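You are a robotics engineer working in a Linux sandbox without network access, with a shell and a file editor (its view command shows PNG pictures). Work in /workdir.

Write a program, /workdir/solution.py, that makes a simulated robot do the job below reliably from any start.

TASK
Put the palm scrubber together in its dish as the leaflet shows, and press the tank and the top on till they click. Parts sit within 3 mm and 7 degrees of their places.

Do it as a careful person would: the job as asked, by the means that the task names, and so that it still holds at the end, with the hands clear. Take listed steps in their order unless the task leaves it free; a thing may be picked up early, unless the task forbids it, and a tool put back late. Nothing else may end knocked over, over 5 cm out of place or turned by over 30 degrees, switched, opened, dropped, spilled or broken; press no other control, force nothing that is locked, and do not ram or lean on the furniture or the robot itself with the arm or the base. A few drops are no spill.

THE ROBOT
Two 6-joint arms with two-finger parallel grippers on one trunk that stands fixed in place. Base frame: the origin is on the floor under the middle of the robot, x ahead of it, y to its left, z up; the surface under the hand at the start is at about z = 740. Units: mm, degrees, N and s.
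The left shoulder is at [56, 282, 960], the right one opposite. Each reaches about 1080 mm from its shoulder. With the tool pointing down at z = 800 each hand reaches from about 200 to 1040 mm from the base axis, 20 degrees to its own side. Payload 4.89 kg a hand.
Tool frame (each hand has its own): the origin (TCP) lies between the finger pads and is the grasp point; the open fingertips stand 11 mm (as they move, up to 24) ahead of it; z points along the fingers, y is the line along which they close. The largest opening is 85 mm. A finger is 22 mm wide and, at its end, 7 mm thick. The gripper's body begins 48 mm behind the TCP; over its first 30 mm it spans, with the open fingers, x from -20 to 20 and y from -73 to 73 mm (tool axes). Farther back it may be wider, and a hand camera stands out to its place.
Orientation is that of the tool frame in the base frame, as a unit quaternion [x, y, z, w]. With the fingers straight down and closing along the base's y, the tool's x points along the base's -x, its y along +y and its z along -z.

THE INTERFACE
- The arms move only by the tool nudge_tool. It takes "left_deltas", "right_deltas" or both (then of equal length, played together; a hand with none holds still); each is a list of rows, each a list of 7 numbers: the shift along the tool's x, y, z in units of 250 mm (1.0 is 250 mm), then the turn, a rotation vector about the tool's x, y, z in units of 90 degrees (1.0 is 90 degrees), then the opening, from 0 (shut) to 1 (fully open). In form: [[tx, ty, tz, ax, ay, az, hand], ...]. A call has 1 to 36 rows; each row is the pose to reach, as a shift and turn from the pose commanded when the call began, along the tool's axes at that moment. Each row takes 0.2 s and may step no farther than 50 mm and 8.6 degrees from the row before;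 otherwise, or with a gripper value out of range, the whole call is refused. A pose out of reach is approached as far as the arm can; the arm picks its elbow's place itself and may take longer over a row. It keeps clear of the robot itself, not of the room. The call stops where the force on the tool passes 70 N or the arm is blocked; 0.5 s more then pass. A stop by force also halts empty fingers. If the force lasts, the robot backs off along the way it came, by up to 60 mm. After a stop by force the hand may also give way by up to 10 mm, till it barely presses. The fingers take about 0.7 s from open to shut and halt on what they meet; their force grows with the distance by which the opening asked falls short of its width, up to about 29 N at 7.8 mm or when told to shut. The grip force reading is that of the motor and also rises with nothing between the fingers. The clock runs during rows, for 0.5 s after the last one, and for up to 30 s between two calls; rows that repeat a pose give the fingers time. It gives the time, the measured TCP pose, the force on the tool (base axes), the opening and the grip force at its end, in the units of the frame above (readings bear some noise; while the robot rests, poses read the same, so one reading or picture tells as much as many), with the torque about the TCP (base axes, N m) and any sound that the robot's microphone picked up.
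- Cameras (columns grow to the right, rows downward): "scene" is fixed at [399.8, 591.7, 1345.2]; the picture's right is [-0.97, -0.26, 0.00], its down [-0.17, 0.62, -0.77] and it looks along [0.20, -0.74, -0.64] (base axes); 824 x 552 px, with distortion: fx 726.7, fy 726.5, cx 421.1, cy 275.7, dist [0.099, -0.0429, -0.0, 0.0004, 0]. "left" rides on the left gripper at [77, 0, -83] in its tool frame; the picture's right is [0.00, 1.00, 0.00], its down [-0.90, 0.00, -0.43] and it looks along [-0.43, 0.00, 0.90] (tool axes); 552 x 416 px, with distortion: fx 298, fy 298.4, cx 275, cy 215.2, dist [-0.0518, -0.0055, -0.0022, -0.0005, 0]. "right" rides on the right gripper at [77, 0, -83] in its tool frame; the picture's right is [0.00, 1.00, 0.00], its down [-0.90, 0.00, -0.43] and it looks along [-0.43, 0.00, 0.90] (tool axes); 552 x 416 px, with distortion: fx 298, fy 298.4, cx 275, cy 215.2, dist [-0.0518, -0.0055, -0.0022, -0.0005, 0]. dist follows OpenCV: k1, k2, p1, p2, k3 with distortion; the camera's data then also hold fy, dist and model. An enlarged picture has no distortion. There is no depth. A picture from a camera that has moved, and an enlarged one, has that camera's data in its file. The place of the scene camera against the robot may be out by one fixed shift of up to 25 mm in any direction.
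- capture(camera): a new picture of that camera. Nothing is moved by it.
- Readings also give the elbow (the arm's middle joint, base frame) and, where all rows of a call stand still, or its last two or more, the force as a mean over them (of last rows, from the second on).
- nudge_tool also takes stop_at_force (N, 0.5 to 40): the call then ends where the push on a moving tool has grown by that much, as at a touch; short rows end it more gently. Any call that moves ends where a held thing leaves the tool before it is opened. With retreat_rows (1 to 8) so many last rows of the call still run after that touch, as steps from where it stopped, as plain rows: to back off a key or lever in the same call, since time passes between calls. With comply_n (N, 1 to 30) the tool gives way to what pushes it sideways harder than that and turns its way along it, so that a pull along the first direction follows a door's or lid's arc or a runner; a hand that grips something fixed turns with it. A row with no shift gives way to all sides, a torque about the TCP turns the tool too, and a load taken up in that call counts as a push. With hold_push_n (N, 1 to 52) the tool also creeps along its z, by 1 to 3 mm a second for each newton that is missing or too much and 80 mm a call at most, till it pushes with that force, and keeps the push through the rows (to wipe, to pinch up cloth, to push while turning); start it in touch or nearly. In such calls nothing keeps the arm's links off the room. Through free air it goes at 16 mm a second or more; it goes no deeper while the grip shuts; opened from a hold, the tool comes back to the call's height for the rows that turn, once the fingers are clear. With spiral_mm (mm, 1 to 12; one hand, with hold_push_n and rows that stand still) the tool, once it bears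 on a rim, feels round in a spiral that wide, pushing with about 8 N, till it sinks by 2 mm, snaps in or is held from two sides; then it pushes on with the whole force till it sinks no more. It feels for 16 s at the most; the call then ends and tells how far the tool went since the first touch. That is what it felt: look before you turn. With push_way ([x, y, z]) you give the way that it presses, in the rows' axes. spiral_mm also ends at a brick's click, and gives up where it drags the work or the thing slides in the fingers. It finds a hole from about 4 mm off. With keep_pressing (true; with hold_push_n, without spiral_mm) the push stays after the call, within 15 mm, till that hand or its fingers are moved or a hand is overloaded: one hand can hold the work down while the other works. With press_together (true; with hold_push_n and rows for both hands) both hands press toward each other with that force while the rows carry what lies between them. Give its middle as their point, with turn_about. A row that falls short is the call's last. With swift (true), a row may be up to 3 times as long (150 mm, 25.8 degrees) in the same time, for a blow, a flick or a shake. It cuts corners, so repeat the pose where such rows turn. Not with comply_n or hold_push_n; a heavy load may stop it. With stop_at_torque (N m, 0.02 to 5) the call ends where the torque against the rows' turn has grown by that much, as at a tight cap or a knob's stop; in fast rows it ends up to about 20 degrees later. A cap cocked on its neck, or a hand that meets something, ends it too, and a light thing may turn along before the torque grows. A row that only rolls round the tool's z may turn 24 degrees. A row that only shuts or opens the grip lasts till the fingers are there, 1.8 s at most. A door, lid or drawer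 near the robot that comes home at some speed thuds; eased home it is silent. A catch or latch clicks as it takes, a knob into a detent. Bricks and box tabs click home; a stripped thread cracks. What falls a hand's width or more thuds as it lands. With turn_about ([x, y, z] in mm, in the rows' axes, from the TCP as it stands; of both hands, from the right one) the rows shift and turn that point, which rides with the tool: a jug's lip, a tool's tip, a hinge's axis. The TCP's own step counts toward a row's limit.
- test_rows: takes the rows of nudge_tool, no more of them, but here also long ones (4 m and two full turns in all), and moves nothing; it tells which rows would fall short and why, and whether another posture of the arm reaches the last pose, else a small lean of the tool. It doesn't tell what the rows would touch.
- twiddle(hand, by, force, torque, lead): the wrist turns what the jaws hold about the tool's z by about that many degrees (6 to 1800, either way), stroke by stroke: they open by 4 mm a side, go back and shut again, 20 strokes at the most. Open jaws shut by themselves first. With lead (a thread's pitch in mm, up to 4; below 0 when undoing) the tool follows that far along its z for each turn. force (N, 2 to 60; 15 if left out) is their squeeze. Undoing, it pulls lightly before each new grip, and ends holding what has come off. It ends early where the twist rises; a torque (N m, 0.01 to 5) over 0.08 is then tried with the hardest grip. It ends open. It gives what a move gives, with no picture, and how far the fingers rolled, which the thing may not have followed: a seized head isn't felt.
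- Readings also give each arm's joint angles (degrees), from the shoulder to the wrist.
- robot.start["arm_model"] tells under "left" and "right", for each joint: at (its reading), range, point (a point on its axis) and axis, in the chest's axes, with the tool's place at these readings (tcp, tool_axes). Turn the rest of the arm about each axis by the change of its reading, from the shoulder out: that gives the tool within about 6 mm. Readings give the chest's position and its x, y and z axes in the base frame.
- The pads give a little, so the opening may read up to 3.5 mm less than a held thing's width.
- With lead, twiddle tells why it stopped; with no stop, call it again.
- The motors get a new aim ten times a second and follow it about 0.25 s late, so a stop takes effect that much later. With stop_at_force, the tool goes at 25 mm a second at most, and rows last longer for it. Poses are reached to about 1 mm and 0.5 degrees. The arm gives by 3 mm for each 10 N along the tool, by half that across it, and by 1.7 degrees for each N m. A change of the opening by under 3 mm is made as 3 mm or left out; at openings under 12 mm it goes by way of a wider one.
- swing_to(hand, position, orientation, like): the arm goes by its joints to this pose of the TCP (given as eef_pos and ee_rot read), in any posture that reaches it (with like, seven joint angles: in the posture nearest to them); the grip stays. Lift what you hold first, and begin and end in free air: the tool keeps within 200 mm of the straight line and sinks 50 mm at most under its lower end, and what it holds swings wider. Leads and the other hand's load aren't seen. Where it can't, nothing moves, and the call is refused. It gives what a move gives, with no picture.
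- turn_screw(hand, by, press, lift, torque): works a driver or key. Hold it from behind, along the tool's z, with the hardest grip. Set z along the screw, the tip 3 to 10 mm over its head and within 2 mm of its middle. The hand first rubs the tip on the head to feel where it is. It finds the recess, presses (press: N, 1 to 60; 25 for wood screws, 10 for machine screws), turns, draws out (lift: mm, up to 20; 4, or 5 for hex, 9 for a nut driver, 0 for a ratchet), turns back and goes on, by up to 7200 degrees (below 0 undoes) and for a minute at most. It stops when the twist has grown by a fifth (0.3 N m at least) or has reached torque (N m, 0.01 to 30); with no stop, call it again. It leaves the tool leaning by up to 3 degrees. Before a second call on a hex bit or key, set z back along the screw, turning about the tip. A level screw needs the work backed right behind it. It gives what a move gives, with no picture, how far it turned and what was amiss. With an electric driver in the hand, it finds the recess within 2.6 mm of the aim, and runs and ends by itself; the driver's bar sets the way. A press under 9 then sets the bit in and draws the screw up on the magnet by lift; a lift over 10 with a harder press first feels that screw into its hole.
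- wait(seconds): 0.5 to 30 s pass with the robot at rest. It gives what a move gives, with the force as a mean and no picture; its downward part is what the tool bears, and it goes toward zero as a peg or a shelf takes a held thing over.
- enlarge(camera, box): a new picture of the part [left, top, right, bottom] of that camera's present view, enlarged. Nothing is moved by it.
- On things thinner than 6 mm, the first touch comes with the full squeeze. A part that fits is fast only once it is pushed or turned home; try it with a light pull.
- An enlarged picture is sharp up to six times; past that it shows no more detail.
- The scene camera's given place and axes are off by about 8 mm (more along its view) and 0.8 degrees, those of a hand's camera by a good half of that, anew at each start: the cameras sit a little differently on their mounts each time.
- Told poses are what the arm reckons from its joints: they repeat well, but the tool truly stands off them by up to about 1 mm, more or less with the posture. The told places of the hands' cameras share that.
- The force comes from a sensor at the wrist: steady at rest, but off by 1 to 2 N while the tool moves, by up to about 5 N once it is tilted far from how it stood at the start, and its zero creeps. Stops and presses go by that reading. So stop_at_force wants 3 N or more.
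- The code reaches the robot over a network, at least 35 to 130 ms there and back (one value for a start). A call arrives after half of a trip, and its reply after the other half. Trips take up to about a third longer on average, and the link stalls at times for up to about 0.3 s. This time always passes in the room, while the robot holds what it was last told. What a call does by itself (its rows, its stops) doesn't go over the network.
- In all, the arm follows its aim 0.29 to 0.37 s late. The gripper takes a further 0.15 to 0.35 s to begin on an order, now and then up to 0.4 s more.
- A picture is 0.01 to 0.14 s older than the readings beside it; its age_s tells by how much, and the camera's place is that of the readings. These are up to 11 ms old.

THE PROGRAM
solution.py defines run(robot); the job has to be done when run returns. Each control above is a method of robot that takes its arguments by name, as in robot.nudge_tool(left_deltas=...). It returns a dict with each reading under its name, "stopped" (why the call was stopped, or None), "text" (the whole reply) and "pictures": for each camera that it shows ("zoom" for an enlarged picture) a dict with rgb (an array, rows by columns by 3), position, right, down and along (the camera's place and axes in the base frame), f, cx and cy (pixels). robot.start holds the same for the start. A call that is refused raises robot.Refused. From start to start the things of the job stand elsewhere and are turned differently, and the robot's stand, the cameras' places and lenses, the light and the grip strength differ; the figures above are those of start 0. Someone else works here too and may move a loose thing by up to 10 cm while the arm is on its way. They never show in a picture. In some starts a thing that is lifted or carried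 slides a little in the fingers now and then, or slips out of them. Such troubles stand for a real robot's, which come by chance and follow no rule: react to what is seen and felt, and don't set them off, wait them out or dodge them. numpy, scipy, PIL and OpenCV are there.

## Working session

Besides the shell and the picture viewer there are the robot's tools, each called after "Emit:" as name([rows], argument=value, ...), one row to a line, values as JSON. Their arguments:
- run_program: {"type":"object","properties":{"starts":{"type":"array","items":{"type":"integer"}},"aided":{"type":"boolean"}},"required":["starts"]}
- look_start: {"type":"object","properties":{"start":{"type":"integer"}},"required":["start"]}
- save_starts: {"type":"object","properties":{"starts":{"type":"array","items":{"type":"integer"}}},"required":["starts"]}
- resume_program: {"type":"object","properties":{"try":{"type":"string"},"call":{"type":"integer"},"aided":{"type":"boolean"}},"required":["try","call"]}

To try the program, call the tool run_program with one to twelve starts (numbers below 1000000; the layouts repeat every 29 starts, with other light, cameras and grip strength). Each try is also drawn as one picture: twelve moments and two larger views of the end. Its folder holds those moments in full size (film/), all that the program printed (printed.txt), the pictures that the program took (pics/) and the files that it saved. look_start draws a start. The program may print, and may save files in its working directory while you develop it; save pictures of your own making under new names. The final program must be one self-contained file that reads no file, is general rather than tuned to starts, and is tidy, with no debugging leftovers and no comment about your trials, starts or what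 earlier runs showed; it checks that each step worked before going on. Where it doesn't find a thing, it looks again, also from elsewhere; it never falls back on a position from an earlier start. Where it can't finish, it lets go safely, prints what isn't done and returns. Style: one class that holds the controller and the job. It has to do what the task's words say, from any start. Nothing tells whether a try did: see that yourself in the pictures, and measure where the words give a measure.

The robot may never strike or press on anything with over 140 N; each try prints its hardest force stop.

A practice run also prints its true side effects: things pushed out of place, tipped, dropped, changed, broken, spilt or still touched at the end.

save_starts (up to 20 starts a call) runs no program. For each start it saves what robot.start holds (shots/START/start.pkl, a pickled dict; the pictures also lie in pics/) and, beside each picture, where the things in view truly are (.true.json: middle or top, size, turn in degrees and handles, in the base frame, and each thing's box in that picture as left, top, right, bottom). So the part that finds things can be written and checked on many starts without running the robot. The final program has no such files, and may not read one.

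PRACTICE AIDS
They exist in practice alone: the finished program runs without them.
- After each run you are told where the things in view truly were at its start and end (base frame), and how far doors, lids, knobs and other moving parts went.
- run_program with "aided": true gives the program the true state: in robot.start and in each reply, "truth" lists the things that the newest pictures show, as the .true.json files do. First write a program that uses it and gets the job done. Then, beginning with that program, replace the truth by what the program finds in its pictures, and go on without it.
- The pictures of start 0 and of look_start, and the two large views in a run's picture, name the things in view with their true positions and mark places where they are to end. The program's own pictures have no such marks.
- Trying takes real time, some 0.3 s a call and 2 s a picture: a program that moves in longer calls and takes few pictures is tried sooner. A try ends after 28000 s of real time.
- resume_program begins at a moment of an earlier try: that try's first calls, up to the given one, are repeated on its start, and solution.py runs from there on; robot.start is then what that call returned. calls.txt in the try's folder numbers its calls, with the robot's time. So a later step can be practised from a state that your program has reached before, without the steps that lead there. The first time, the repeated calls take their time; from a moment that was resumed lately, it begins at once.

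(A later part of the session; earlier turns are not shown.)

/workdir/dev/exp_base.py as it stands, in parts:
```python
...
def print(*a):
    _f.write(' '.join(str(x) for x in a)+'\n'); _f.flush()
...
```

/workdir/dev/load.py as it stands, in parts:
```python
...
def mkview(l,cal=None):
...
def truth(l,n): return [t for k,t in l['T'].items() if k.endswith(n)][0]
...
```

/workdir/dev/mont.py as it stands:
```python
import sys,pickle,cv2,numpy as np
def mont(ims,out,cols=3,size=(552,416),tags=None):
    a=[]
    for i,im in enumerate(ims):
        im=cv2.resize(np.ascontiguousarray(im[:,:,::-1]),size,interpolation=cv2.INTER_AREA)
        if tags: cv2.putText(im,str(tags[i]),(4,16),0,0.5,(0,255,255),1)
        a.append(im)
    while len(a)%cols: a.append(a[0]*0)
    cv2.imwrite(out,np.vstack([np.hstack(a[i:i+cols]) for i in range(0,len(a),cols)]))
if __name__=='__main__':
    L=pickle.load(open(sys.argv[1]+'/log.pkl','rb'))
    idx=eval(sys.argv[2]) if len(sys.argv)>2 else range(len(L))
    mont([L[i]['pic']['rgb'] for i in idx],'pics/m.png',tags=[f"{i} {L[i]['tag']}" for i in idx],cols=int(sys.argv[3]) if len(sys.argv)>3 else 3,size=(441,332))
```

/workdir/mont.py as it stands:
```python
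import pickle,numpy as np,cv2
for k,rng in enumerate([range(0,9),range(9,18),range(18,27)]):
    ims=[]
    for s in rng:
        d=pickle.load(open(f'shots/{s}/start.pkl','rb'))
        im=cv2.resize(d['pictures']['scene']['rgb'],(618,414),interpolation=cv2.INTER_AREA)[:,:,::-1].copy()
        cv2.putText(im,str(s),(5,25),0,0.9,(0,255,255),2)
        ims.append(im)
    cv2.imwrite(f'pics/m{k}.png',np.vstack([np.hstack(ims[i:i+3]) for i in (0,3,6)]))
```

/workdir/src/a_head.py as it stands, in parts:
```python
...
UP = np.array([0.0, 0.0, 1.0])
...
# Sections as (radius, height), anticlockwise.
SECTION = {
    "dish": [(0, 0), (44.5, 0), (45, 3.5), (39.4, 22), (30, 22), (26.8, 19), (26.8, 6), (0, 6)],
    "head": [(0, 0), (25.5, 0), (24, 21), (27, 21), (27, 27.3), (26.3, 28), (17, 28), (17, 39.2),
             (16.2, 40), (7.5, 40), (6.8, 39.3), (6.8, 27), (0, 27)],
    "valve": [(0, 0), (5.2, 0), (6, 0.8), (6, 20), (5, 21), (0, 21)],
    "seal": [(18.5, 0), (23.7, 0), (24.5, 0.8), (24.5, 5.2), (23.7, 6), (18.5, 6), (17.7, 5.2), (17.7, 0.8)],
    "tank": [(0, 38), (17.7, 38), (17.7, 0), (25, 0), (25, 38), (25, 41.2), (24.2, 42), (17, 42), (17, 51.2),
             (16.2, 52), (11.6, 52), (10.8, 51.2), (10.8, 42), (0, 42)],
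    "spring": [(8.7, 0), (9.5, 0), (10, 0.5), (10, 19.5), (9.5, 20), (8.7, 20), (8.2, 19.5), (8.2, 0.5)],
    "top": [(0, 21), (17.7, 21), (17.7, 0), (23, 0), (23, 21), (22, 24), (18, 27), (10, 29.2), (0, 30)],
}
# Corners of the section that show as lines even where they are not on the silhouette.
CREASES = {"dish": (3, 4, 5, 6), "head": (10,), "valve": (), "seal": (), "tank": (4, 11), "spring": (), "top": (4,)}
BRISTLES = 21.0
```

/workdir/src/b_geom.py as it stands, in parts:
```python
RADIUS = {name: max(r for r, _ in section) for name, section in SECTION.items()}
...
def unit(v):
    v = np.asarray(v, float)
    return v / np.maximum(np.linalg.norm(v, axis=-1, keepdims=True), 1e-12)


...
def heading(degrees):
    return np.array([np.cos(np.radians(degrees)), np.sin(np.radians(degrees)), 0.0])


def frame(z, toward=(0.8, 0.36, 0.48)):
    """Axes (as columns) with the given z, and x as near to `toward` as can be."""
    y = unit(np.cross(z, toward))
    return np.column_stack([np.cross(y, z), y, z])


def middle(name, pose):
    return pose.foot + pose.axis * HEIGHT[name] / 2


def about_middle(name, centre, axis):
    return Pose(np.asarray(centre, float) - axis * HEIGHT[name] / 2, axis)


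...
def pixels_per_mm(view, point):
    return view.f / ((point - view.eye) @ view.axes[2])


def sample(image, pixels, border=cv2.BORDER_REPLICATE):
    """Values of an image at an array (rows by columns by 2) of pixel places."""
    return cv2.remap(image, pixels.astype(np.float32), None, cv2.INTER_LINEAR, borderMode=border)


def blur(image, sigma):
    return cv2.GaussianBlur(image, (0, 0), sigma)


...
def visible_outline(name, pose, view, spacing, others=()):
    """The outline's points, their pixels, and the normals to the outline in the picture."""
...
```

View /workdir/pics/m.png

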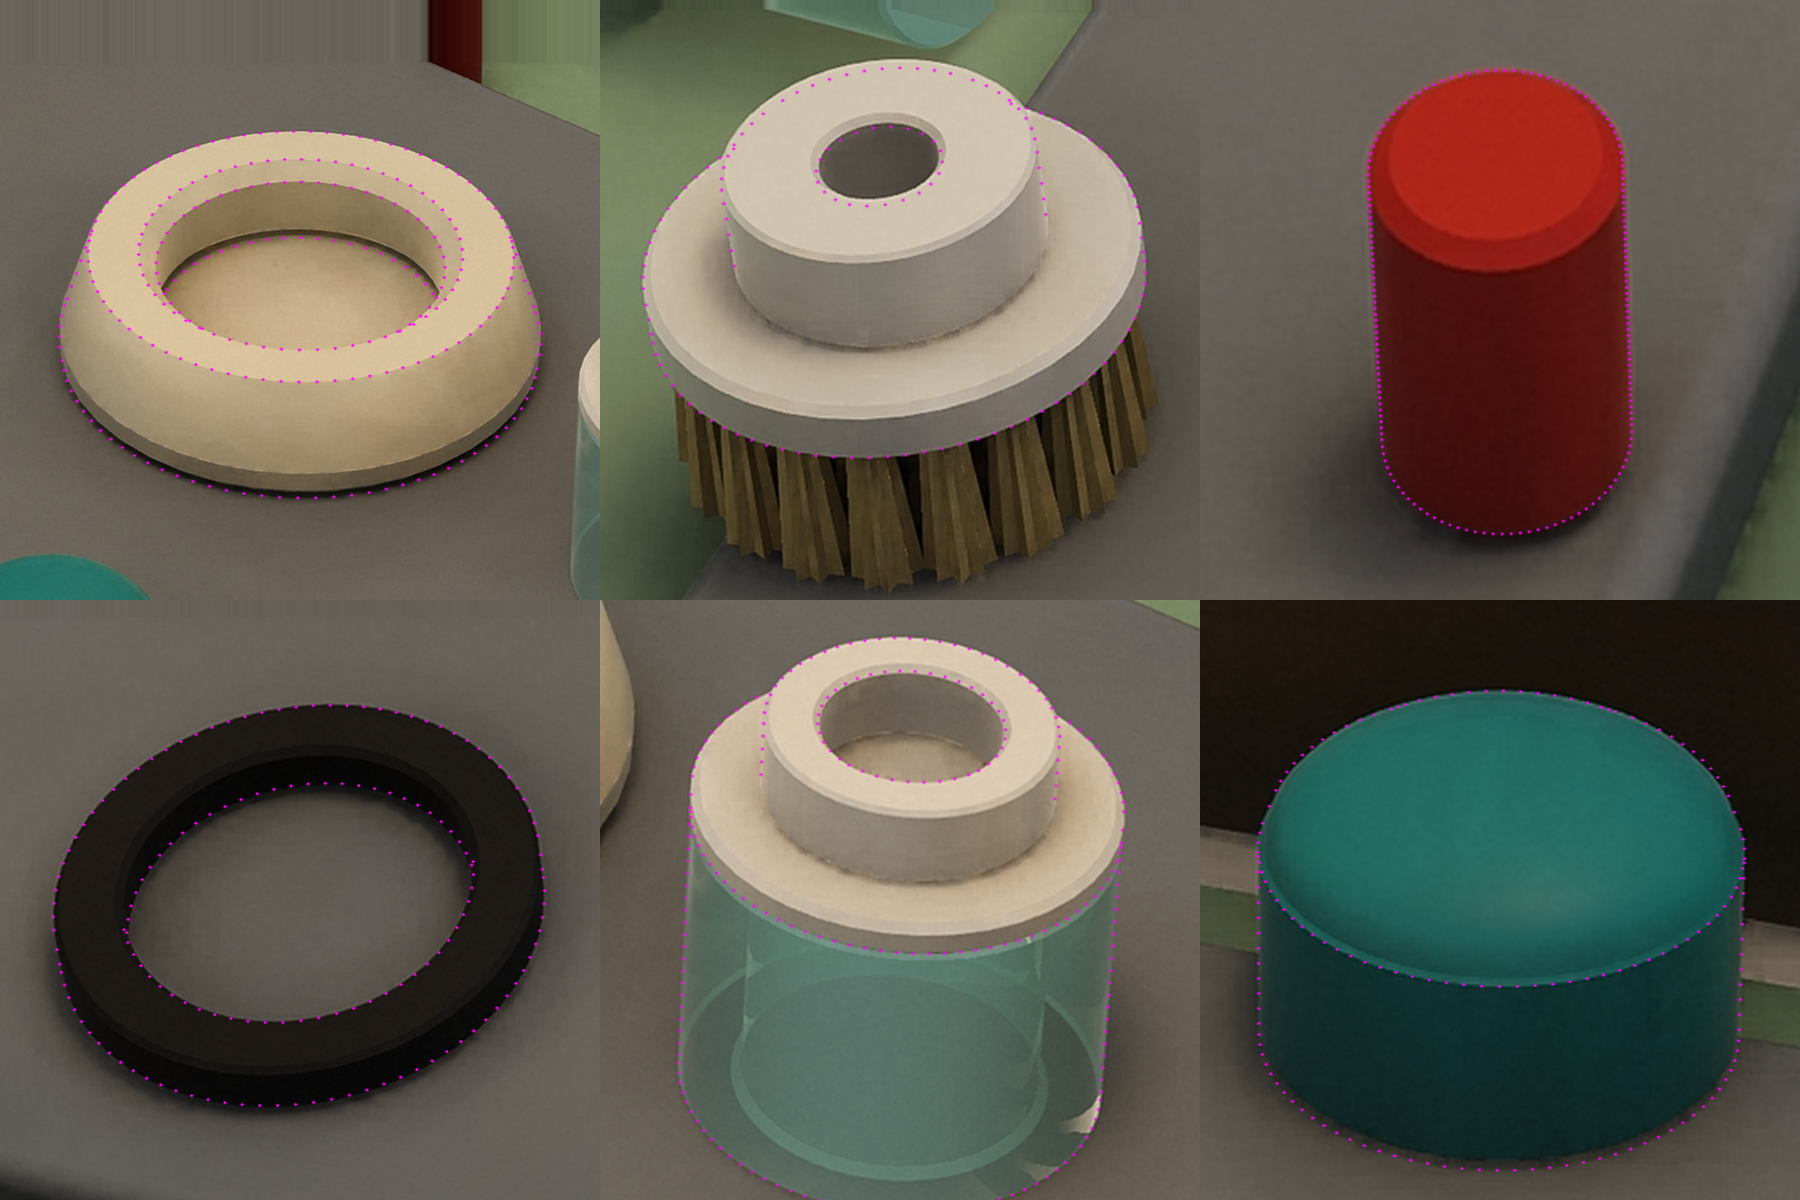

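```bash
cd /workdir; python3 - <<'E'
s=open('src/a_head.py').read()
a=s.index('SECTION = {'); b=s.index('# Corners')
s=s[:a]+'''SECTION = {
    "dish": [(0, 0), (43.5, 0), (45, 4), (39.4, 22), (30, 22), (26.8, 19), (26.8, 7), (0, 7)],
    "head": [(0, 0), (25.5, 0), (24, 20), (26.2, 20), (27, 20.8), (27, 26.2), (26.2, 27), (17, 27), (17, 39.2),
             (16.2, 40), (7.4, 40), (6.6, 39.2), (6.6, 27), (0, 27)],
    "valve": [(0, 0), (5, 0), (6, 1), (6, 20), (5, 21), (0, 21)],
    "seal": [(18.4, 0), (23.7, 0), (24.5, 0.8), (24.5, 5.2), (23.7, 6), (18.4, 6), (17.6, 5.2), (17.6, 0.8)],
    "tank": [(0, 37), (17.6, 37), (17.6, 1.5), (19.1, 0), (24.2, 0), (25, 0.8), (25, 37.5), (25, 40.7), (24.2, 41.5), (17, 41.5), (17, 51.2),
             (16.2, 52), (11.6, 52), (10.8, 51.2), (10.8, 42), (0, 42)],
    "spring": [(8.7, 0), (9.5, 0), (10, 0.5), (10, 19.5), (9.5, 20), (8.7, 20), (8.2, 19.5), (8.2, 0.5)],
    "top": [(0, 21), (17.6, 21), (17.6, 0), (22.2, 0), (23, 0.8), (23, 20.5), (21.5, 23.8), (17.5, 26.8), (10, 29.1), (0, 30)],
}
'''+s[b:]
s=s.replace('"dish": (3, 4, 5, 6), "head": (10,), "valve": (), "seal": (), "tank": (4, 11), "spring": (), "top": (4,)','"dish": (3, 4, 5), "head": (11,), "valve": (), "seal": (), "tank": (6, 13), "spring": (), "top": (5,)').replace("BRISTLES = 21.0","BRISTLES = 20.0")
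open('src/a_head.py','w').write(s)
E
cat >> dev/load.py <<'E'
from scipy.optimize import least_squares
RUNS=['009_start10','011_start16','011_start2','013_start6','013_start15','013_start23','013_start20','013_start12']
def trueaxes(l,n):
    t=truth(l,n); b=truth(l,'board')
    if t['tilt']<3: return [UP]
    if t['tilt']<45:
        d=heading(b['yaw']+90); d=d*np.sign((np.array(t['centre'])-b['centre'])@d)
        return [UP*np.cos(np.radians(t['tilt']))+d*np.sin(np.radians(t['tilt']))]
    return [heading(t['yaw']+90),heading(t['yaw']-90)]
def solvecal(views,poses,z=None,scale=False):
    C=np.array([v.told[1]@(middle('dish',p)-v.told[0]) for v,p in zip(views,poses)]); A=np.array([v.told[1]@p.axis for v,p in zip(views,poses)])
    def res(x):
        R=Rotation.from_rotvec(x[3:6]).as_matrix(); out=[]
        ax=unit([x[9],x[10],1])
        for v,c,a in zip(views,C,A):
            e=(R.T@(v.told[1]@(x[6:9]-v.told[0])-x[:3])-c*(1+x[11]))@frame(unit(c),[1,0,0])
            out.append(np.r_[e/[.15,.15,.4],np.degrees(R.T@v.told[1]@ax-a)[:2]/.4])
        return np.r_[np.ravel(out),x[:3]/5,x[3:6]/.01,x[11]/(0.01 if scale else 1e-5)]
    r=least_squares(res,np.r_[np.zeros(6),middle('dish',poses[0]),0,0,0],x_scale='jac')
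    return r.x,r.fun[:5*len(views)].reshape(-1,5)*[.15,.15,.4,.4,.4]
E
cat > dev/t2.py <<'E'
exec(open('dev/load.py').read())
cals={}
for d in RUNS:
    L=[l for l in pickle.load(open(f'runs/{d}/log.pkl','rb')) if l['tag']=='cal dish']
    V=[mkview(l) for l in L]; P=[];S=[]
    t0=time.time()
    for l,v in zip(L,V):
        p,s=fit('dish',about_middle('dish',truth(l,'dish')['centre'],trueaxes(l,'dish')[0]),[v],(10,10,8,6,4,3,2,1.2,.7,.4,.4)); P.append(p); S+=s
    x,r=solvecal(V,P,scale=True); cals[d]=(L[0]['cam'],x[:6])
    print(d,'sup',np.array(S),'t',x[:3],'w',np.degrees(x[3:6]),'\n   dish err',x[6:9]-truth(L[0],'dish')['centre'],'tilt',np.degrees(x[9:11]),'scale %.4f'%x[11],'rms',r.std(0),round(time.time()-t0,1))
pickle.dump(cals,open('dev/cals.pkl','wb'))
E
python3 dev/t2.py
```

```text
009_start10 sup [0.28 0.43 0.38 0.38 0.34 0.34 0.41 0.39] t [10.23  4.83  0.6 ] w [ 0.58 -3.99  0.23] 
   dish err [ 0.05 -1.28  0.96] tilt [  1.59 -14.69] scale -0.0263 rms [1.13 1.09 7.18 6.94 7.59] 0.4
011_start16 sup [0.97 0.95 0.93 0.53 0.91 0.97 0.94 0.93] t [-0.1   1.41  5.4 ] w [-0.38 -0.07 -0.13] 
   dish err [ 0.43  0.56 -1.72] tilt [ 2.17 -0.08] scale 0.0001 rms [0.52 0.68 0.56 0.96 4.52] 0.3
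011_start2 sup [0.96 0.96 0.94 0.97 0.9  0.97 0.97 0.93] t [-0.4   3.63  3.96] w [ 0.3   0.1  -0.16] 
   dish err [-0.35  1.22  1.2 ] tilt [0.34 0.01] scale 0.0010 rms [0.1  0.15 0.17 0.08 0.19] 0.3
013_start6 sup [0.4  0.94 0.37 0.45 0.95 0.41 0.36 0.5 ] t [ 1.97 -5.03  3.21] w [-0.81  1.32 -0.27] 
   dish err [-1.89  3.16 -5.9 ] tilt [-6.69 11.3 ] scale 0.0345 rms [ 0.84  1.15  5.31 12.    8.68] 0.4
013_start15 sup [0.43 0.95 0.95 0.93 0.46 0.44 0.97 0.94] t [1.19 5.05 0.79] w [ 1.75  1.37 -1.  ] 
   dish err [ 0.45  2.02 -4.12] tilt [-2.    7.86] scale 0.0178 rms [0.78 1.02 1.44 9.79 7.27] 0.3
013_start23 sup [0.42 0.96 0.92 0.93 0.46 0.43 0.94 0.96] t [ 1.44  0.68 -0.46] w [ 1.54  0.8  -1.01] 
   dish err [ 0.21  1.93 -4.97] tilt [-3.84  8.02] scale 0.0235 rms [0.97 1.01 0.94 8.89 8.23] 0.3
013_start20 sup [0.95 0.96 0.95 0.53 0.94 0.96 0.96 0.92] t [0.68 2.48 4.81] w [-0.27  0.26 -0.58] 
   dish err [-0.12  2.68 -2.23] tilt [ 2.17 -0.14] scale 0.0011 rms [0.58 0.84 0.54 0.87 4.34] 0.3
013_start12 sup [0.36 0.96 0.92 0.94 0.95 0.41 0.96 0.94] t [ 3.54 -3.53 -6.38] w [-0.8   0.9  -0.21] 
   dish err [-0.99  1.64 -3.75] tilt [-2.61  5.68] scale 0.0262 rms [ 1.13  0.97  1.05 10.01  4.8 ] 0.3
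```

```bash
cd /workdir; cat >> src/b_geom.py <<'E'


def directions(step, most=180):
    """Directions about `step` degrees apart, from straight up to `most` degrees away from it."""
    found = []
    for tilt in np.radians(np.arange(0, most + 1, step)):
        count = max(1, round(360 * np.sin(tilt) / step))
        found += [UP * np.cos(tilt) + heading(360 * k / count) * np.sin(tilt) for k in range(count)]
    return found


def edge_field(view, sigma):
    """Thin edges as blurred vectors at twice their angle, so that opposite contrasts agree."""
    gx, gy = view.gradient
    field = np.dstack([np.sum(gx * gx - gy * gy, 2), np.sum(2 * gx * gy, 2)])
    size = np.sqrt(np.linalg.norm(field, axis=2)) + 1e-3
    ridge = np.maximum(size - blur(size, 2.0) - 0.3, 0)
    return blur(field * (ridge / (size + 4) / size ** 2)[..., None], sigma)


def slide(name, poses, view, reach, others=()):
    """Slides each pose across the view, by up to `reach` mm, to where it meets most edges. The best come first."""
    scale = pixels_per_mm(view, middle(name, poses[0]))
    grain = 0.35 + RADIUS[name] / 40
    field = edge_field(view, max(grain * scale, 1.0))
    count = int(min(reach / grain, 14))
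    shifts = np.array([s for s in product(range(-count, count + 1), repeat=2) if np.hypot(*s) <= count + 0.5])
    shifts = shifts * reach * scale / max(count, 1)
    scored = []
    for pose in poses:
        _, pixels, normals = visible_outline(name, pose, view, RADIUS[name] / 9, others)
        if len(pixels) > 8:
            nx, ny = normals.T
            met = sample(field, pixels[None] + shifts[:, None], cv2.BORDER_CONSTANT)
            score = np.einsum("spk,kp->s", met, [nx * nx - ny * ny, 2 * nx * ny]) / (len(pixels) + 40)
            shift = shifts[np.argmax(score)] @ view.axes[:2] / pixels_per_mm(view, middle(name, pose))
            scored.append((-score.max(), len(scored), Pose(pose.foot + shift, pose.axis)))
    return [pose for _, _, pose in sorted(scored)]
E
sed -i "s/p,s=fit('dish',about_middle('dish',truth(l,'dish')\['centre'\],trueaxes(l,'dish')\[0\]),\[v\],(10,10,8,6,4,3,2,1.2,.7,.4,.4))/p,s=max((fit('dish',q,[v],(3,2,1.2,.7,.4,.4)) for q in slide('dish',[about_middle('dish',truth(l,'dish')['centre'],a) for a in directions(15,15)],v,15)[:2]),key=lambda r:r[1])/" dev/t2.py; python3 dev/t2.py
```

```text
009_start10 sup [0.96 0.96 0.95 0.97 0.95 0.97 0.97 0.93] t [-7.51  7.39 -3.69] w [ 0.65 -0.64 -0.12] 
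   dish err [0.41 0.56 2.17] tilt [ 0.21 -0.01] scale 0.0042 rms [0.07 0.18 0.22 0.06 0.19] 0.5
011_start16 sup [0.97 0.95 0.93 0.96 0.91 0.97 0.94 0.93] t [-0.26  3.22  1.94] w [-0.32 -0.03 -0.13] 
   dish err [0.16 0.6  1.46] tilt [0.23 0.09] scale 0.0018 rms [0.08 0.11 0.08 0.12 0.21] 0.5
011_start2 sup [0.96 0.96 0.94 0.97 0.9  0.97 0.97 0.93] t [-0.4   3.63  3.95] w [ 0.3   0.1  -0.16] 
   dish err [-0.35  1.22  1.2 ] tilt [0.35 0.01] scale 0.0010 rms [0.1  0.15 0.17 0.08 0.2 ] 0.5
013_start6 sup [0.47 0.54 0.96 0.95 0.95 0.95 0.96 0.96] t [11.16 -2.49 11.09] w [-1.03 -0.74 -0.34] 
   dish err [0.02 0.31 1.35] tilt [-14.93   0.97] scale -0.0210 rms [0.31 0.32 4.92 5.31 1.61] 0.5
013_start15 sup [0.96 0.95 0.95 0.93 0.95 0.98 0.97 0.94] t [ 6.23 -2.81 -1.75] w [ 0.14  0.02 -0.14] 
   dish err [-0.46  0.25  1.33] tilt [0.19 0.05] scale 0.0012 rms [0.12 0.04 0.13 0.05 0.16] 0.5
013_start23 sup [0.97 0.96 0.92 0.93 0.95 0.98 0.94 0.96] t [ 2.12 -6.56 -2.72] w [-0.07  0.21  0.01] 
   dish err [ 0.26 -0.5   0.71] tilt [ 0.21 -0.02] scale 0.0058 rms [0.11 0.1  0.14 0.12 0.21] 0.5
013_start20 sup [0.95 0.96 0.95 0.97 0.94 0.96 0.96 0.92] t [0.56 4.25 1.54] w [-0.21  0.29 -0.59] 
   dish err [-0.37  2.68  0.78] tilt [ 0.31 -0.11] scale 0.0028 rms [0.1  0.23 0.18 0.07 0.18] 0.5
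013_start12 sup [0.95 0.96 0.93 0.94 0.95 0.96 0.96 0.94] t [ 6.97 -1.34 -4.36] w [-0.46  0.21 -0.01] 
   dish err [-0.56  0.95  1.33] tilt [ 0.13 -0.  ] scale 0.0022 rms [0.11 0.11 0.16 0.12 0.19] 0.5
```

```bash
cd /workdir && ls && cat src/a_head.py && cat src/b_geom.py
```

```text
dev
mont.py
pics
runs
shots
solution.py
src
start0
tab.py
"""Assembles the palm scrubber in its dish: head, valve, seal, tank, spring, top.

Every part is a body of revolution, so its pose is the middle of its foot and its axis.
Poses come from fitting a part's outline to the edges in the hand cameras' pictures.
Units: mm, degrees and N; the base frame, unless a name says otherwise.
"""
from collections import namedtuple
from functools import lru_cache
from itertools import product
from types import SimpleNamespace

import cv2
import numpy as np
from scipy.spatial.transform import Rotation

Pose = namedtuple("Pose", "foot axis")
UP = np.array([0.0, 0.0, 1.0])
MAT_Z = 741.0
BOARD_Z = 753.0
BOARD_HALF = np.array([95.0, 195.0])

# Sections as (radius, height), anticlockwise.
SECTION = {
    "dish": [(0, 0), (43.5, 0), (45, 4), (39.4, 22), (30, 22), (26.8, 19), (26.8, 7), (0, 7)],
    "head": [(0, 0), (25.5, 0), (24, 20), (26.2, 20), (27, 20.8), (27, 26.2), (26.2, 27), (17, 27), (17, 39.2),
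             (16.2, 40), (7.4, 40), (6.6, 39.2), (6.6, 27), (0, 27)],
    "valve": [(0, 0), (5, 0), (6, 1), (6, 20), (5, 21), (0, 21)],
    "seal": [(18.4, 0), (23.7, 0), (24.5, 0.8), (24.5, 5.2), (23.7, 6), (18.4, 6), (17.6, 5.2), (17.6, 0.8)],
    "tank": [(0, 37), (17.6, 37), (17.6, 1.5), (19.1, 0), (24.2, 0), (25, 0.8), (25, 37.5), (25, 40.7), (24.2, 41.5), (17, 41.5), (17, 51.2),
             (16.2, 52), (11.6, 52), (10.8, 51.2), (10.8, 42), (0, 42)],
    "spring": [(8.7, 0), (9.5, 0), (10, 0.5), (10, 19.5), (9.5, 20), (8.7, 20), (8.2, 19.5), (8.2, 0.5)],
    "top": [(0, 21), (17.6, 21), (17.6, 0), (22.2, 0), (23, 0.8), (23, 20.5), (21.5, 23.8), (17.5, 26.8), (10, 29.1), (0, 30)],
}
# Corners of the section that show as lines even where they are not on the silhouette.
CREASES = {"dish": (3, 4, 5), "head": (11,), "valve": (), "seal": (), "tank": (6, 13), "spring": (), "top": (5,)}
BRISTLES = 20.0
RADIUS = {name: max(r for r, _ in section) for name, section in SECTION.items()}
HEIGHT = {name: max(z for _, z in section) for name, section in SECTION.items()}


# ---------------------------------------------------------------- geometry

def unit(v):
    v = np.asarray(v, float)
    return v / np.maximum(np.linalg.norm(v, axis=-1, keepdims=True), 1e-12)


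def angle(a, b):
    return float(np.degrees(np.arccos(np.clip(unit(a) @ unit(b), -1, 1))))


def turn(axis, degrees):
    return Rotation.from_rotvec(unit(axis) * np.radians(degrees)).as_matrix()


def swing(a, b):
    """The least rotation that takes direction a to direction b."""
    axis = np.cross(a, b)
    return turn(axis if np.linalg.norm(axis) > 1e-9 else frame(a)[:, 0], angle(a, b))


def heading(degrees):
    return np.array([np.cos(np.radians(degrees)), np.sin(np.radians(degrees)), 0.0])


def frame(z, toward=(0.8, 0.36, 0.48)):
    """Axes (as columns) with the given z, and x as near to `toward` as can be."""
    y = unit(np.cross(z, toward))
    return np.column_stack([np.cross(y, z), y, z])


def middle(name, pose):
    return pose.foot + pose.axis * HEIGHT[name] / 2


def about_middle(name, centre, axis):
    return Pose(np.asarray(centre, float) - axis * HEIGHT[name] / 2, axis)


def depth_below_middle(name, axis):
    r, z = np.array(SECTION[name]).T
    return float(np.max(r * np.hypot(axis[0], axis[1]) - (z - HEIGHT[name] / 2) * axis[2]))


@lru_cache(None)
def section_distance(name):
    """Signed distance to the section, on a 0.2 mm grid that reaches 20 mm beyond it."""
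    solid = np.zeros((int(HEIGHT[name] * 5) + 200, int(RADIUS[name] * 5) + 100), np.uint8)
    cv2.fillPoly(solid, [np.round((np.array(SECTION[name]) + [0, 20]) * 5).astype(np.int32)], 1)
    return (cv2.distanceTransform(1 - solid, cv2.DIST_L2, 5) - cv2.distanceTransform(solid, cv2.DIST_L2, 5) + solid) / 5


def part_distance(name, pose, points):
    """Signed distance of points to a part; right up to 20 mm, and at least 20 beyond."""
    grid = section_distance(name)
    offset = points - pose.foot
    z = offset @ pose.axis
    r = np.sqrt(np.maximum(np.einsum("...i,...i", offset, offset) - z * z, 0))
    return grid[np.clip(z * 5 + 100.5, 0, grid.shape[0] - 1).astype(int),
                np.minimum(r * 5 + 0.5, grid.shape[1] - 1).astype(int)]


def tip_ahead(opening):
    """How far the fingertips stand ahead of the TCP; they swing on 57 mm links."""
    return 57 * np.sqrt(1 - (opening / 114 - 0.094) ** 2) - 32.3


def outline(name, pose, eye, spacing):
    """Points on the lines that a part shows from `eye`, and the lines' directions there."""
    section = np.array(SECTION[name], float)
    run = np.roll(section, -1, 0) - section
    normal = unit(run[:, ::-1] * [1, -1])
    axes = frame(pose.axis, eye - pose.foot + 1e-6)
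    ex, _, ez = (eye - pose.foot) @ axes
    points, tangents = [], []
    for i, (r, z) in enumerate(section):
        before, after = normal[i - 1], normal[i]
        if r > 0:
            a = np.linspace(0, 2 * np.pi, max(12, int(2 * np.pi * r / spacing)), endpoint=False)
            faces = [n[0] * (ex * np.cos(a) - r) + n[1] * (ez - z) > 0 for n in (before, after)]
            convex = before[0] * after[1] - before[1] * after[0] > 0
            a = a[(faces[0] ^ faces[1]) & convex | faces[0] & faces[1] & (i in CREASES[name])]
            points.append(np.column_stack([r * np.cos(a), r * np.sin(a), np.full(len(a), z)]))
            tangents.append(np.column_stack([-np.sin(a), np.cos(a), 0 * a]))
        count = int(np.linalg.norm(run[i]) / spacing)
        cos = (after[0] * r - after[1] * (ez - z)) / (after[0] * ex) if after[0] > 0.01 else 2
        if count and abs(cos) < 1:
            on = section[i] + run[i] * (np.arange(count)[:, None] + 0.5) / count
            for sin in (np.sqrt(1 - cos * cos), -np.sqrt(1 - cos * cos)):
                points.append(np.column_stack([on[:, 0] * cos, on[:, 0] * sin, on[:, 1]]))
                tangents.append(np.tile(unit([run[i, 0] * cos, run[i, 0] * sin, run[i, 1]]), (count, 1)))
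    points, tangents = np.vstack(points) @ axes.T + pose.foot, np.vstack(tangents) @ axes.T
    seen = ~behind_part(name, pose, points, eye)
    return points[seen], tangents[seen]


def behind_part(name, pose, points, eye):
    steps = np.concatenate([[0.6, 1.2], np.arange(2, 12, 1.0), np.arange(12, 100, 2.5)])
    rays = points[:, None] + unit(eye - points)[:, None] * steps[:, None]
    return part_distance(name, pose, rays).min(1) < -0.15


# ---------------------------------------------------------------- pictures

def project(view, points):
    local = (points - view.eye) @ view.axes.T
    return local[..., :2] / np.maximum(local[..., 2:], 1.0) * view.f + view.centre


def on_level(view, pixels, z):
    """Where the rays through pixels meet the level z."""
    flat = (np.asarray(pixels, float) - view.centre) / view.f
    rays = np.concatenate([flat, np.ones(flat.shape[:-1] + (1,))], -1) @ view.axes
    return view.eye + rays * (z - view.eye[2]) / rays[..., 2:]


def pixels_per_mm(view, point):
    return view.f / ((point - view.eye) @ view.axes[2])


def sample(image, pixels, border=cv2.BORDER_REPLICATE):
    """Values of an image at an array (rows by columns by 2) of pixel places."""
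    return cv2.remap(image, pixels.astype(np.float32), None, cv2.INTER_LINEAR, borderMode=border)


def blur(image, sigma):
    return cv2.GaussianBlur(image, (0, 0), sigma)


def disc(radius):
    size = 2 * max(1, int(round(radius))) + 1
    return cv2.getStructuringElement(cv2.MORPH_ELLIPSE, (size, size))


def ramp(value, low, high):
    return np.clip((value - low) / (high - low), 0, 1)


def in_sight(view, points):
    """Which points lie inside the picture and are not behind the fingers."""
    pixels = project(view, points)
    seen = np.all((pixels > 3) & (pixels < np.array(view.rgb.shape[1::-1]) - 4), -1)
    if view.tool is None:
        return seen
    place, axes = view.tool
    eye = (view.eye - place) @ axes
    rays = (points - view.eye) @ axes + 1e-9
    half, tip = view.opening / 2, tip_ahead(view.opening)
    boxes = [([-12, half - 0.8, tip - 40], [12, half + 9, tip + 1]),
             ([-8, half + 7, tip - 40], [8, half + 15, tip - 2]),
             ([-21, half + 1, -90], [21, half + 60, tip - 36])]
    for (low, high), side in product(boxes, ([1, 1, 1], [1, -1, 1])):
        a, b = (np.multiply(low, side) - eye) / rays, (np.multiply(high, side) - eye) / rays
        enter, leave = np.minimum(a, b).max(-1), np.maximum(a, b).min(-1)
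        seen &= ~((enter < leave) & (enter < 1) & (leave > 0))
    return seen


def visible_outline(name, pose, view, spacing, others=()):
    """The outline's points, their pixels, and the normals to the outline in the picture."""
    points, tangents = outline(name, pose, view.eye, spacing)
    seen = in_sight(view, points)
    for other, other_pose in others:
        seen &= ~behind_part(other, other_pose, points, view.eye)
    if name == "head" and pose.axis @ unit(view.eye - pose.foot) > 0.4:
        seen &= (points - pose.foot) @ pose.axis > BRISTLES - 0.1
    points, tangents = points[seen], tangents[seen]
    pixels = project(view, points)
    along = unit(project(view, points + 0.05 * tangents) - pixels)
    return points, pixels, along[:, ::-1] * [1, -1]


def match_edges(name, pose, view, reach, others=()):
    """Looks across the outline for edges within `reach` mm.

    Gives the outline's points, the directions across it, how far the edge lies that way, and its strength (0 to 1).
    """
    points, pixels, normals = visible_outline(name, pose, view, RADIUS[name] / 22, others)
    if len(points) == 0:
        return points, points, np.zeros(0), np.zeros(0)
    local = (points - view.eye) @ view.axes.T
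    across = np.column_stack([normals, -np.sum(normals * local[:, :2], 1) / local[:, 2]]) @ view.axes
    scale = np.linalg.norm(across, axis=1) * view.f / local[:, 2]
    span = int(np.ceil(max(reach * np.median(scale), 2)))
    steps = np.arange(-span - 1, span + 2)
    places = pixels[:, None] + normals[:, None] * steps[:, None]
    gx, gy = (sample(g, places) for g in view.gradient)
    nx, ny = normals[:, 0, None, None], normals[:, 1, None, None]
    cross, along = np.linalg.norm(gx * nx + gy * ny, axis=2), np.linalg.norm(gy * nx - gx * ny, axis=2)
    low, mid, high = cross[:, :-2], cross[:, 1:-1], cross[:, 2:]
    clear = np.maximum(mid - 1.5 * along[:, 1:-1] - 1.0, 0)
    strength = clear / (clear + 3.0) * ((mid >= low) & (mid > high))
    best = np.argmax(strength * np.exp(-0.7 * (steps[1:-1] / span) ** 2), 1)
    low, mid, high, strength = (v[np.arange(len(best)), best] for v in (low, mid, high, strength))
    offset = steps[1:-1][best] + np.clip(0.5 * (high - low) / np.maximum(2 * mid - low - high, 1e-6), -0.5, 0.5)
    return points, unit(across), offset / scale, strength


def pose_terms(name, pose, points, across):
    """How far points move across the outline for a shift of the part (3) and a tilt about its middle (2)."""
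    return np.column_stack([across, np.cross(points - middle(name, pose), across) @ frame(pose.axis)[:, :2]])


def stepped(name, pose, step):
    axis = Rotation.from_rotvec(frame(pose.axis)[:, :2] @ step[3:5]).apply(pose.axis)
    return about_middle(name, middle(name, pose) + step[:3], axis)


def robust_step(terms, offsets, strength, scale, prior_terms, prior_offsets):
    """Least squares that lets go of edges which disagree by much more than `scale`."""
    step = np.zeros(terms.shape[1])
    for width in scale * np.array([4, 2, 1.5, 1, 1, 1]):
        weight = strength / (1 + ((offsets - terms @ step) / width) ** 2) ** 2 / 0.3 ** 2
        step = np.linalg.solve((terms.T * weight) @ terms + prior_terms.T @ prior_terms,
                               (terms.T * weight) @ offsets + prior_terms.T @ prior_offsets)
    return step


def fit(name, pose, views, reaches=(3, 2, 1.2, 0.7, 0.4), others=(), prior=None):
    """Fits a part's pose to the edges in some views. Gives the pose and each view's share of outline with an edge.

    A prior is (pose, axes, spread of the middle along these axes in mm, spread of the tilt about them in degrees).
    """
    for reach in reaches:
        points, across, offsets, strength = (
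            np.concatenate(v) for v in zip(*(match_edges(name, pose, view, reach, others) for view in views)))
        prior_terms, prior_offsets = np.diag([0.3, 0.3, 0.3, 4, 4]), np.zeros(5)
        if prior:
            wanted, axes, shift, tilt = prior
            spread = np.concatenate([shift, np.radians(tilt)])
            terms = np.block([[axes.T, np.zeros((3, 2))], [np.zeros((3, 3)), axes.T @ frame(pose.axis)[:, :2]]])
            gap = np.concatenate([(middle(name, wanted) - middle(name, pose)) @ axes,
                                  np.cross(pose.axis, wanted.axis) @ axes])
            prior_terms = np.vstack([prior_terms, terms / spread[:, None]])
            prior_offsets = np.concatenate([prior_offsets, gap / spread])
        pose = stepped(name, pose, robust_step(pose_terms(name, pose, points, across), offsets, strength,
                                               0.15 + reach / 5, prior_terms, prior_offsets))
    return pose, [support(name, pose, view, others) for view in views]


def support(name, pose, view, others=()):
    """The share of a part's outline that has an edge on it."""
    _, _, offsets, strength = match_edges(name, pose, view, 0.5, others)
    return float(np.sum(ramp(strength, 0, 0.4) * ramp(np.abs(offsets), 0.6, 0.25)) / max(len(offsets), 50))


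def directions(step, most=180):
    """Directions about `step` degrees apart, from straight up to `most` degrees away from it."""
    found = []
    for tilt in np.radians(np.arange(0, most + 1, step)):
        count = max(1, round(360 * np.sin(tilt) / step))
        found += [UP * np.cos(tilt) + heading(360 * k / count) * np.sin(tilt) for k in range(count)]
    return found


def edge_field(view, sigma):
    """Thin edges as blurred vectors at twice their angle, so that opposite contrasts agree."""
    gx, gy = view.gradient
    field = np.dstack([np.sum(gx * gx - gy * gy, 2), np.sum(2 * gx * gy, 2)])
    size = np.sqrt(np.linalg.norm(field, axis=2)) + 1e-3
    ridge = np.maximum(size - blur(size, 2.0) - 0.3, 0)
    return blur(field * (ridge / (size + 4) / size ** 2)[..., None], sigma)


def slide(name, poses, view, reach, others=()):
    """Slides each pose across the view, by up to `reach` mm, to where it meets most edges. The best come first."""
    scale = pixels_per_mm(view, middle(name, poses[0]))
    grain = 0.35 + RADIUS[name] / 40
    field = edge_field(view, max(grain * scale, 1.0))
    count = int(min(reach / grain, 14))
    shifts = np.array([s for s in product(range(-count, count + 1), repeat=2) if np.hypot(*s) <= count + 0.5])
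    shifts = shifts * reach * scale / max(count, 1)
    scored = []
    for pose in poses:
        _, pixels, normals = visible_outline(name, pose, view, RADIUS[name] / 9, others)
        if len(pixels) > 8:
            nx, ny = normals.T
            met = sample(field, pixels[None] + shifts[:, None], cv2.BORDER_CONSTANT)
            score = np.einsum("spk,kp->s", met, [nx * nx - ny * ny, 2 * nx * ny]) / (len(pixels) + 40)
            shift = shifts[np.argmax(score)] @ view.axes[:2] / pixels_per_mm(view, middle(name, pose))
            scored.append((-score.max(), len(scored), Pose(pose.foot + shift, pose.axis)))
    return [pose for _, _, pose in sorted(scored)]
```

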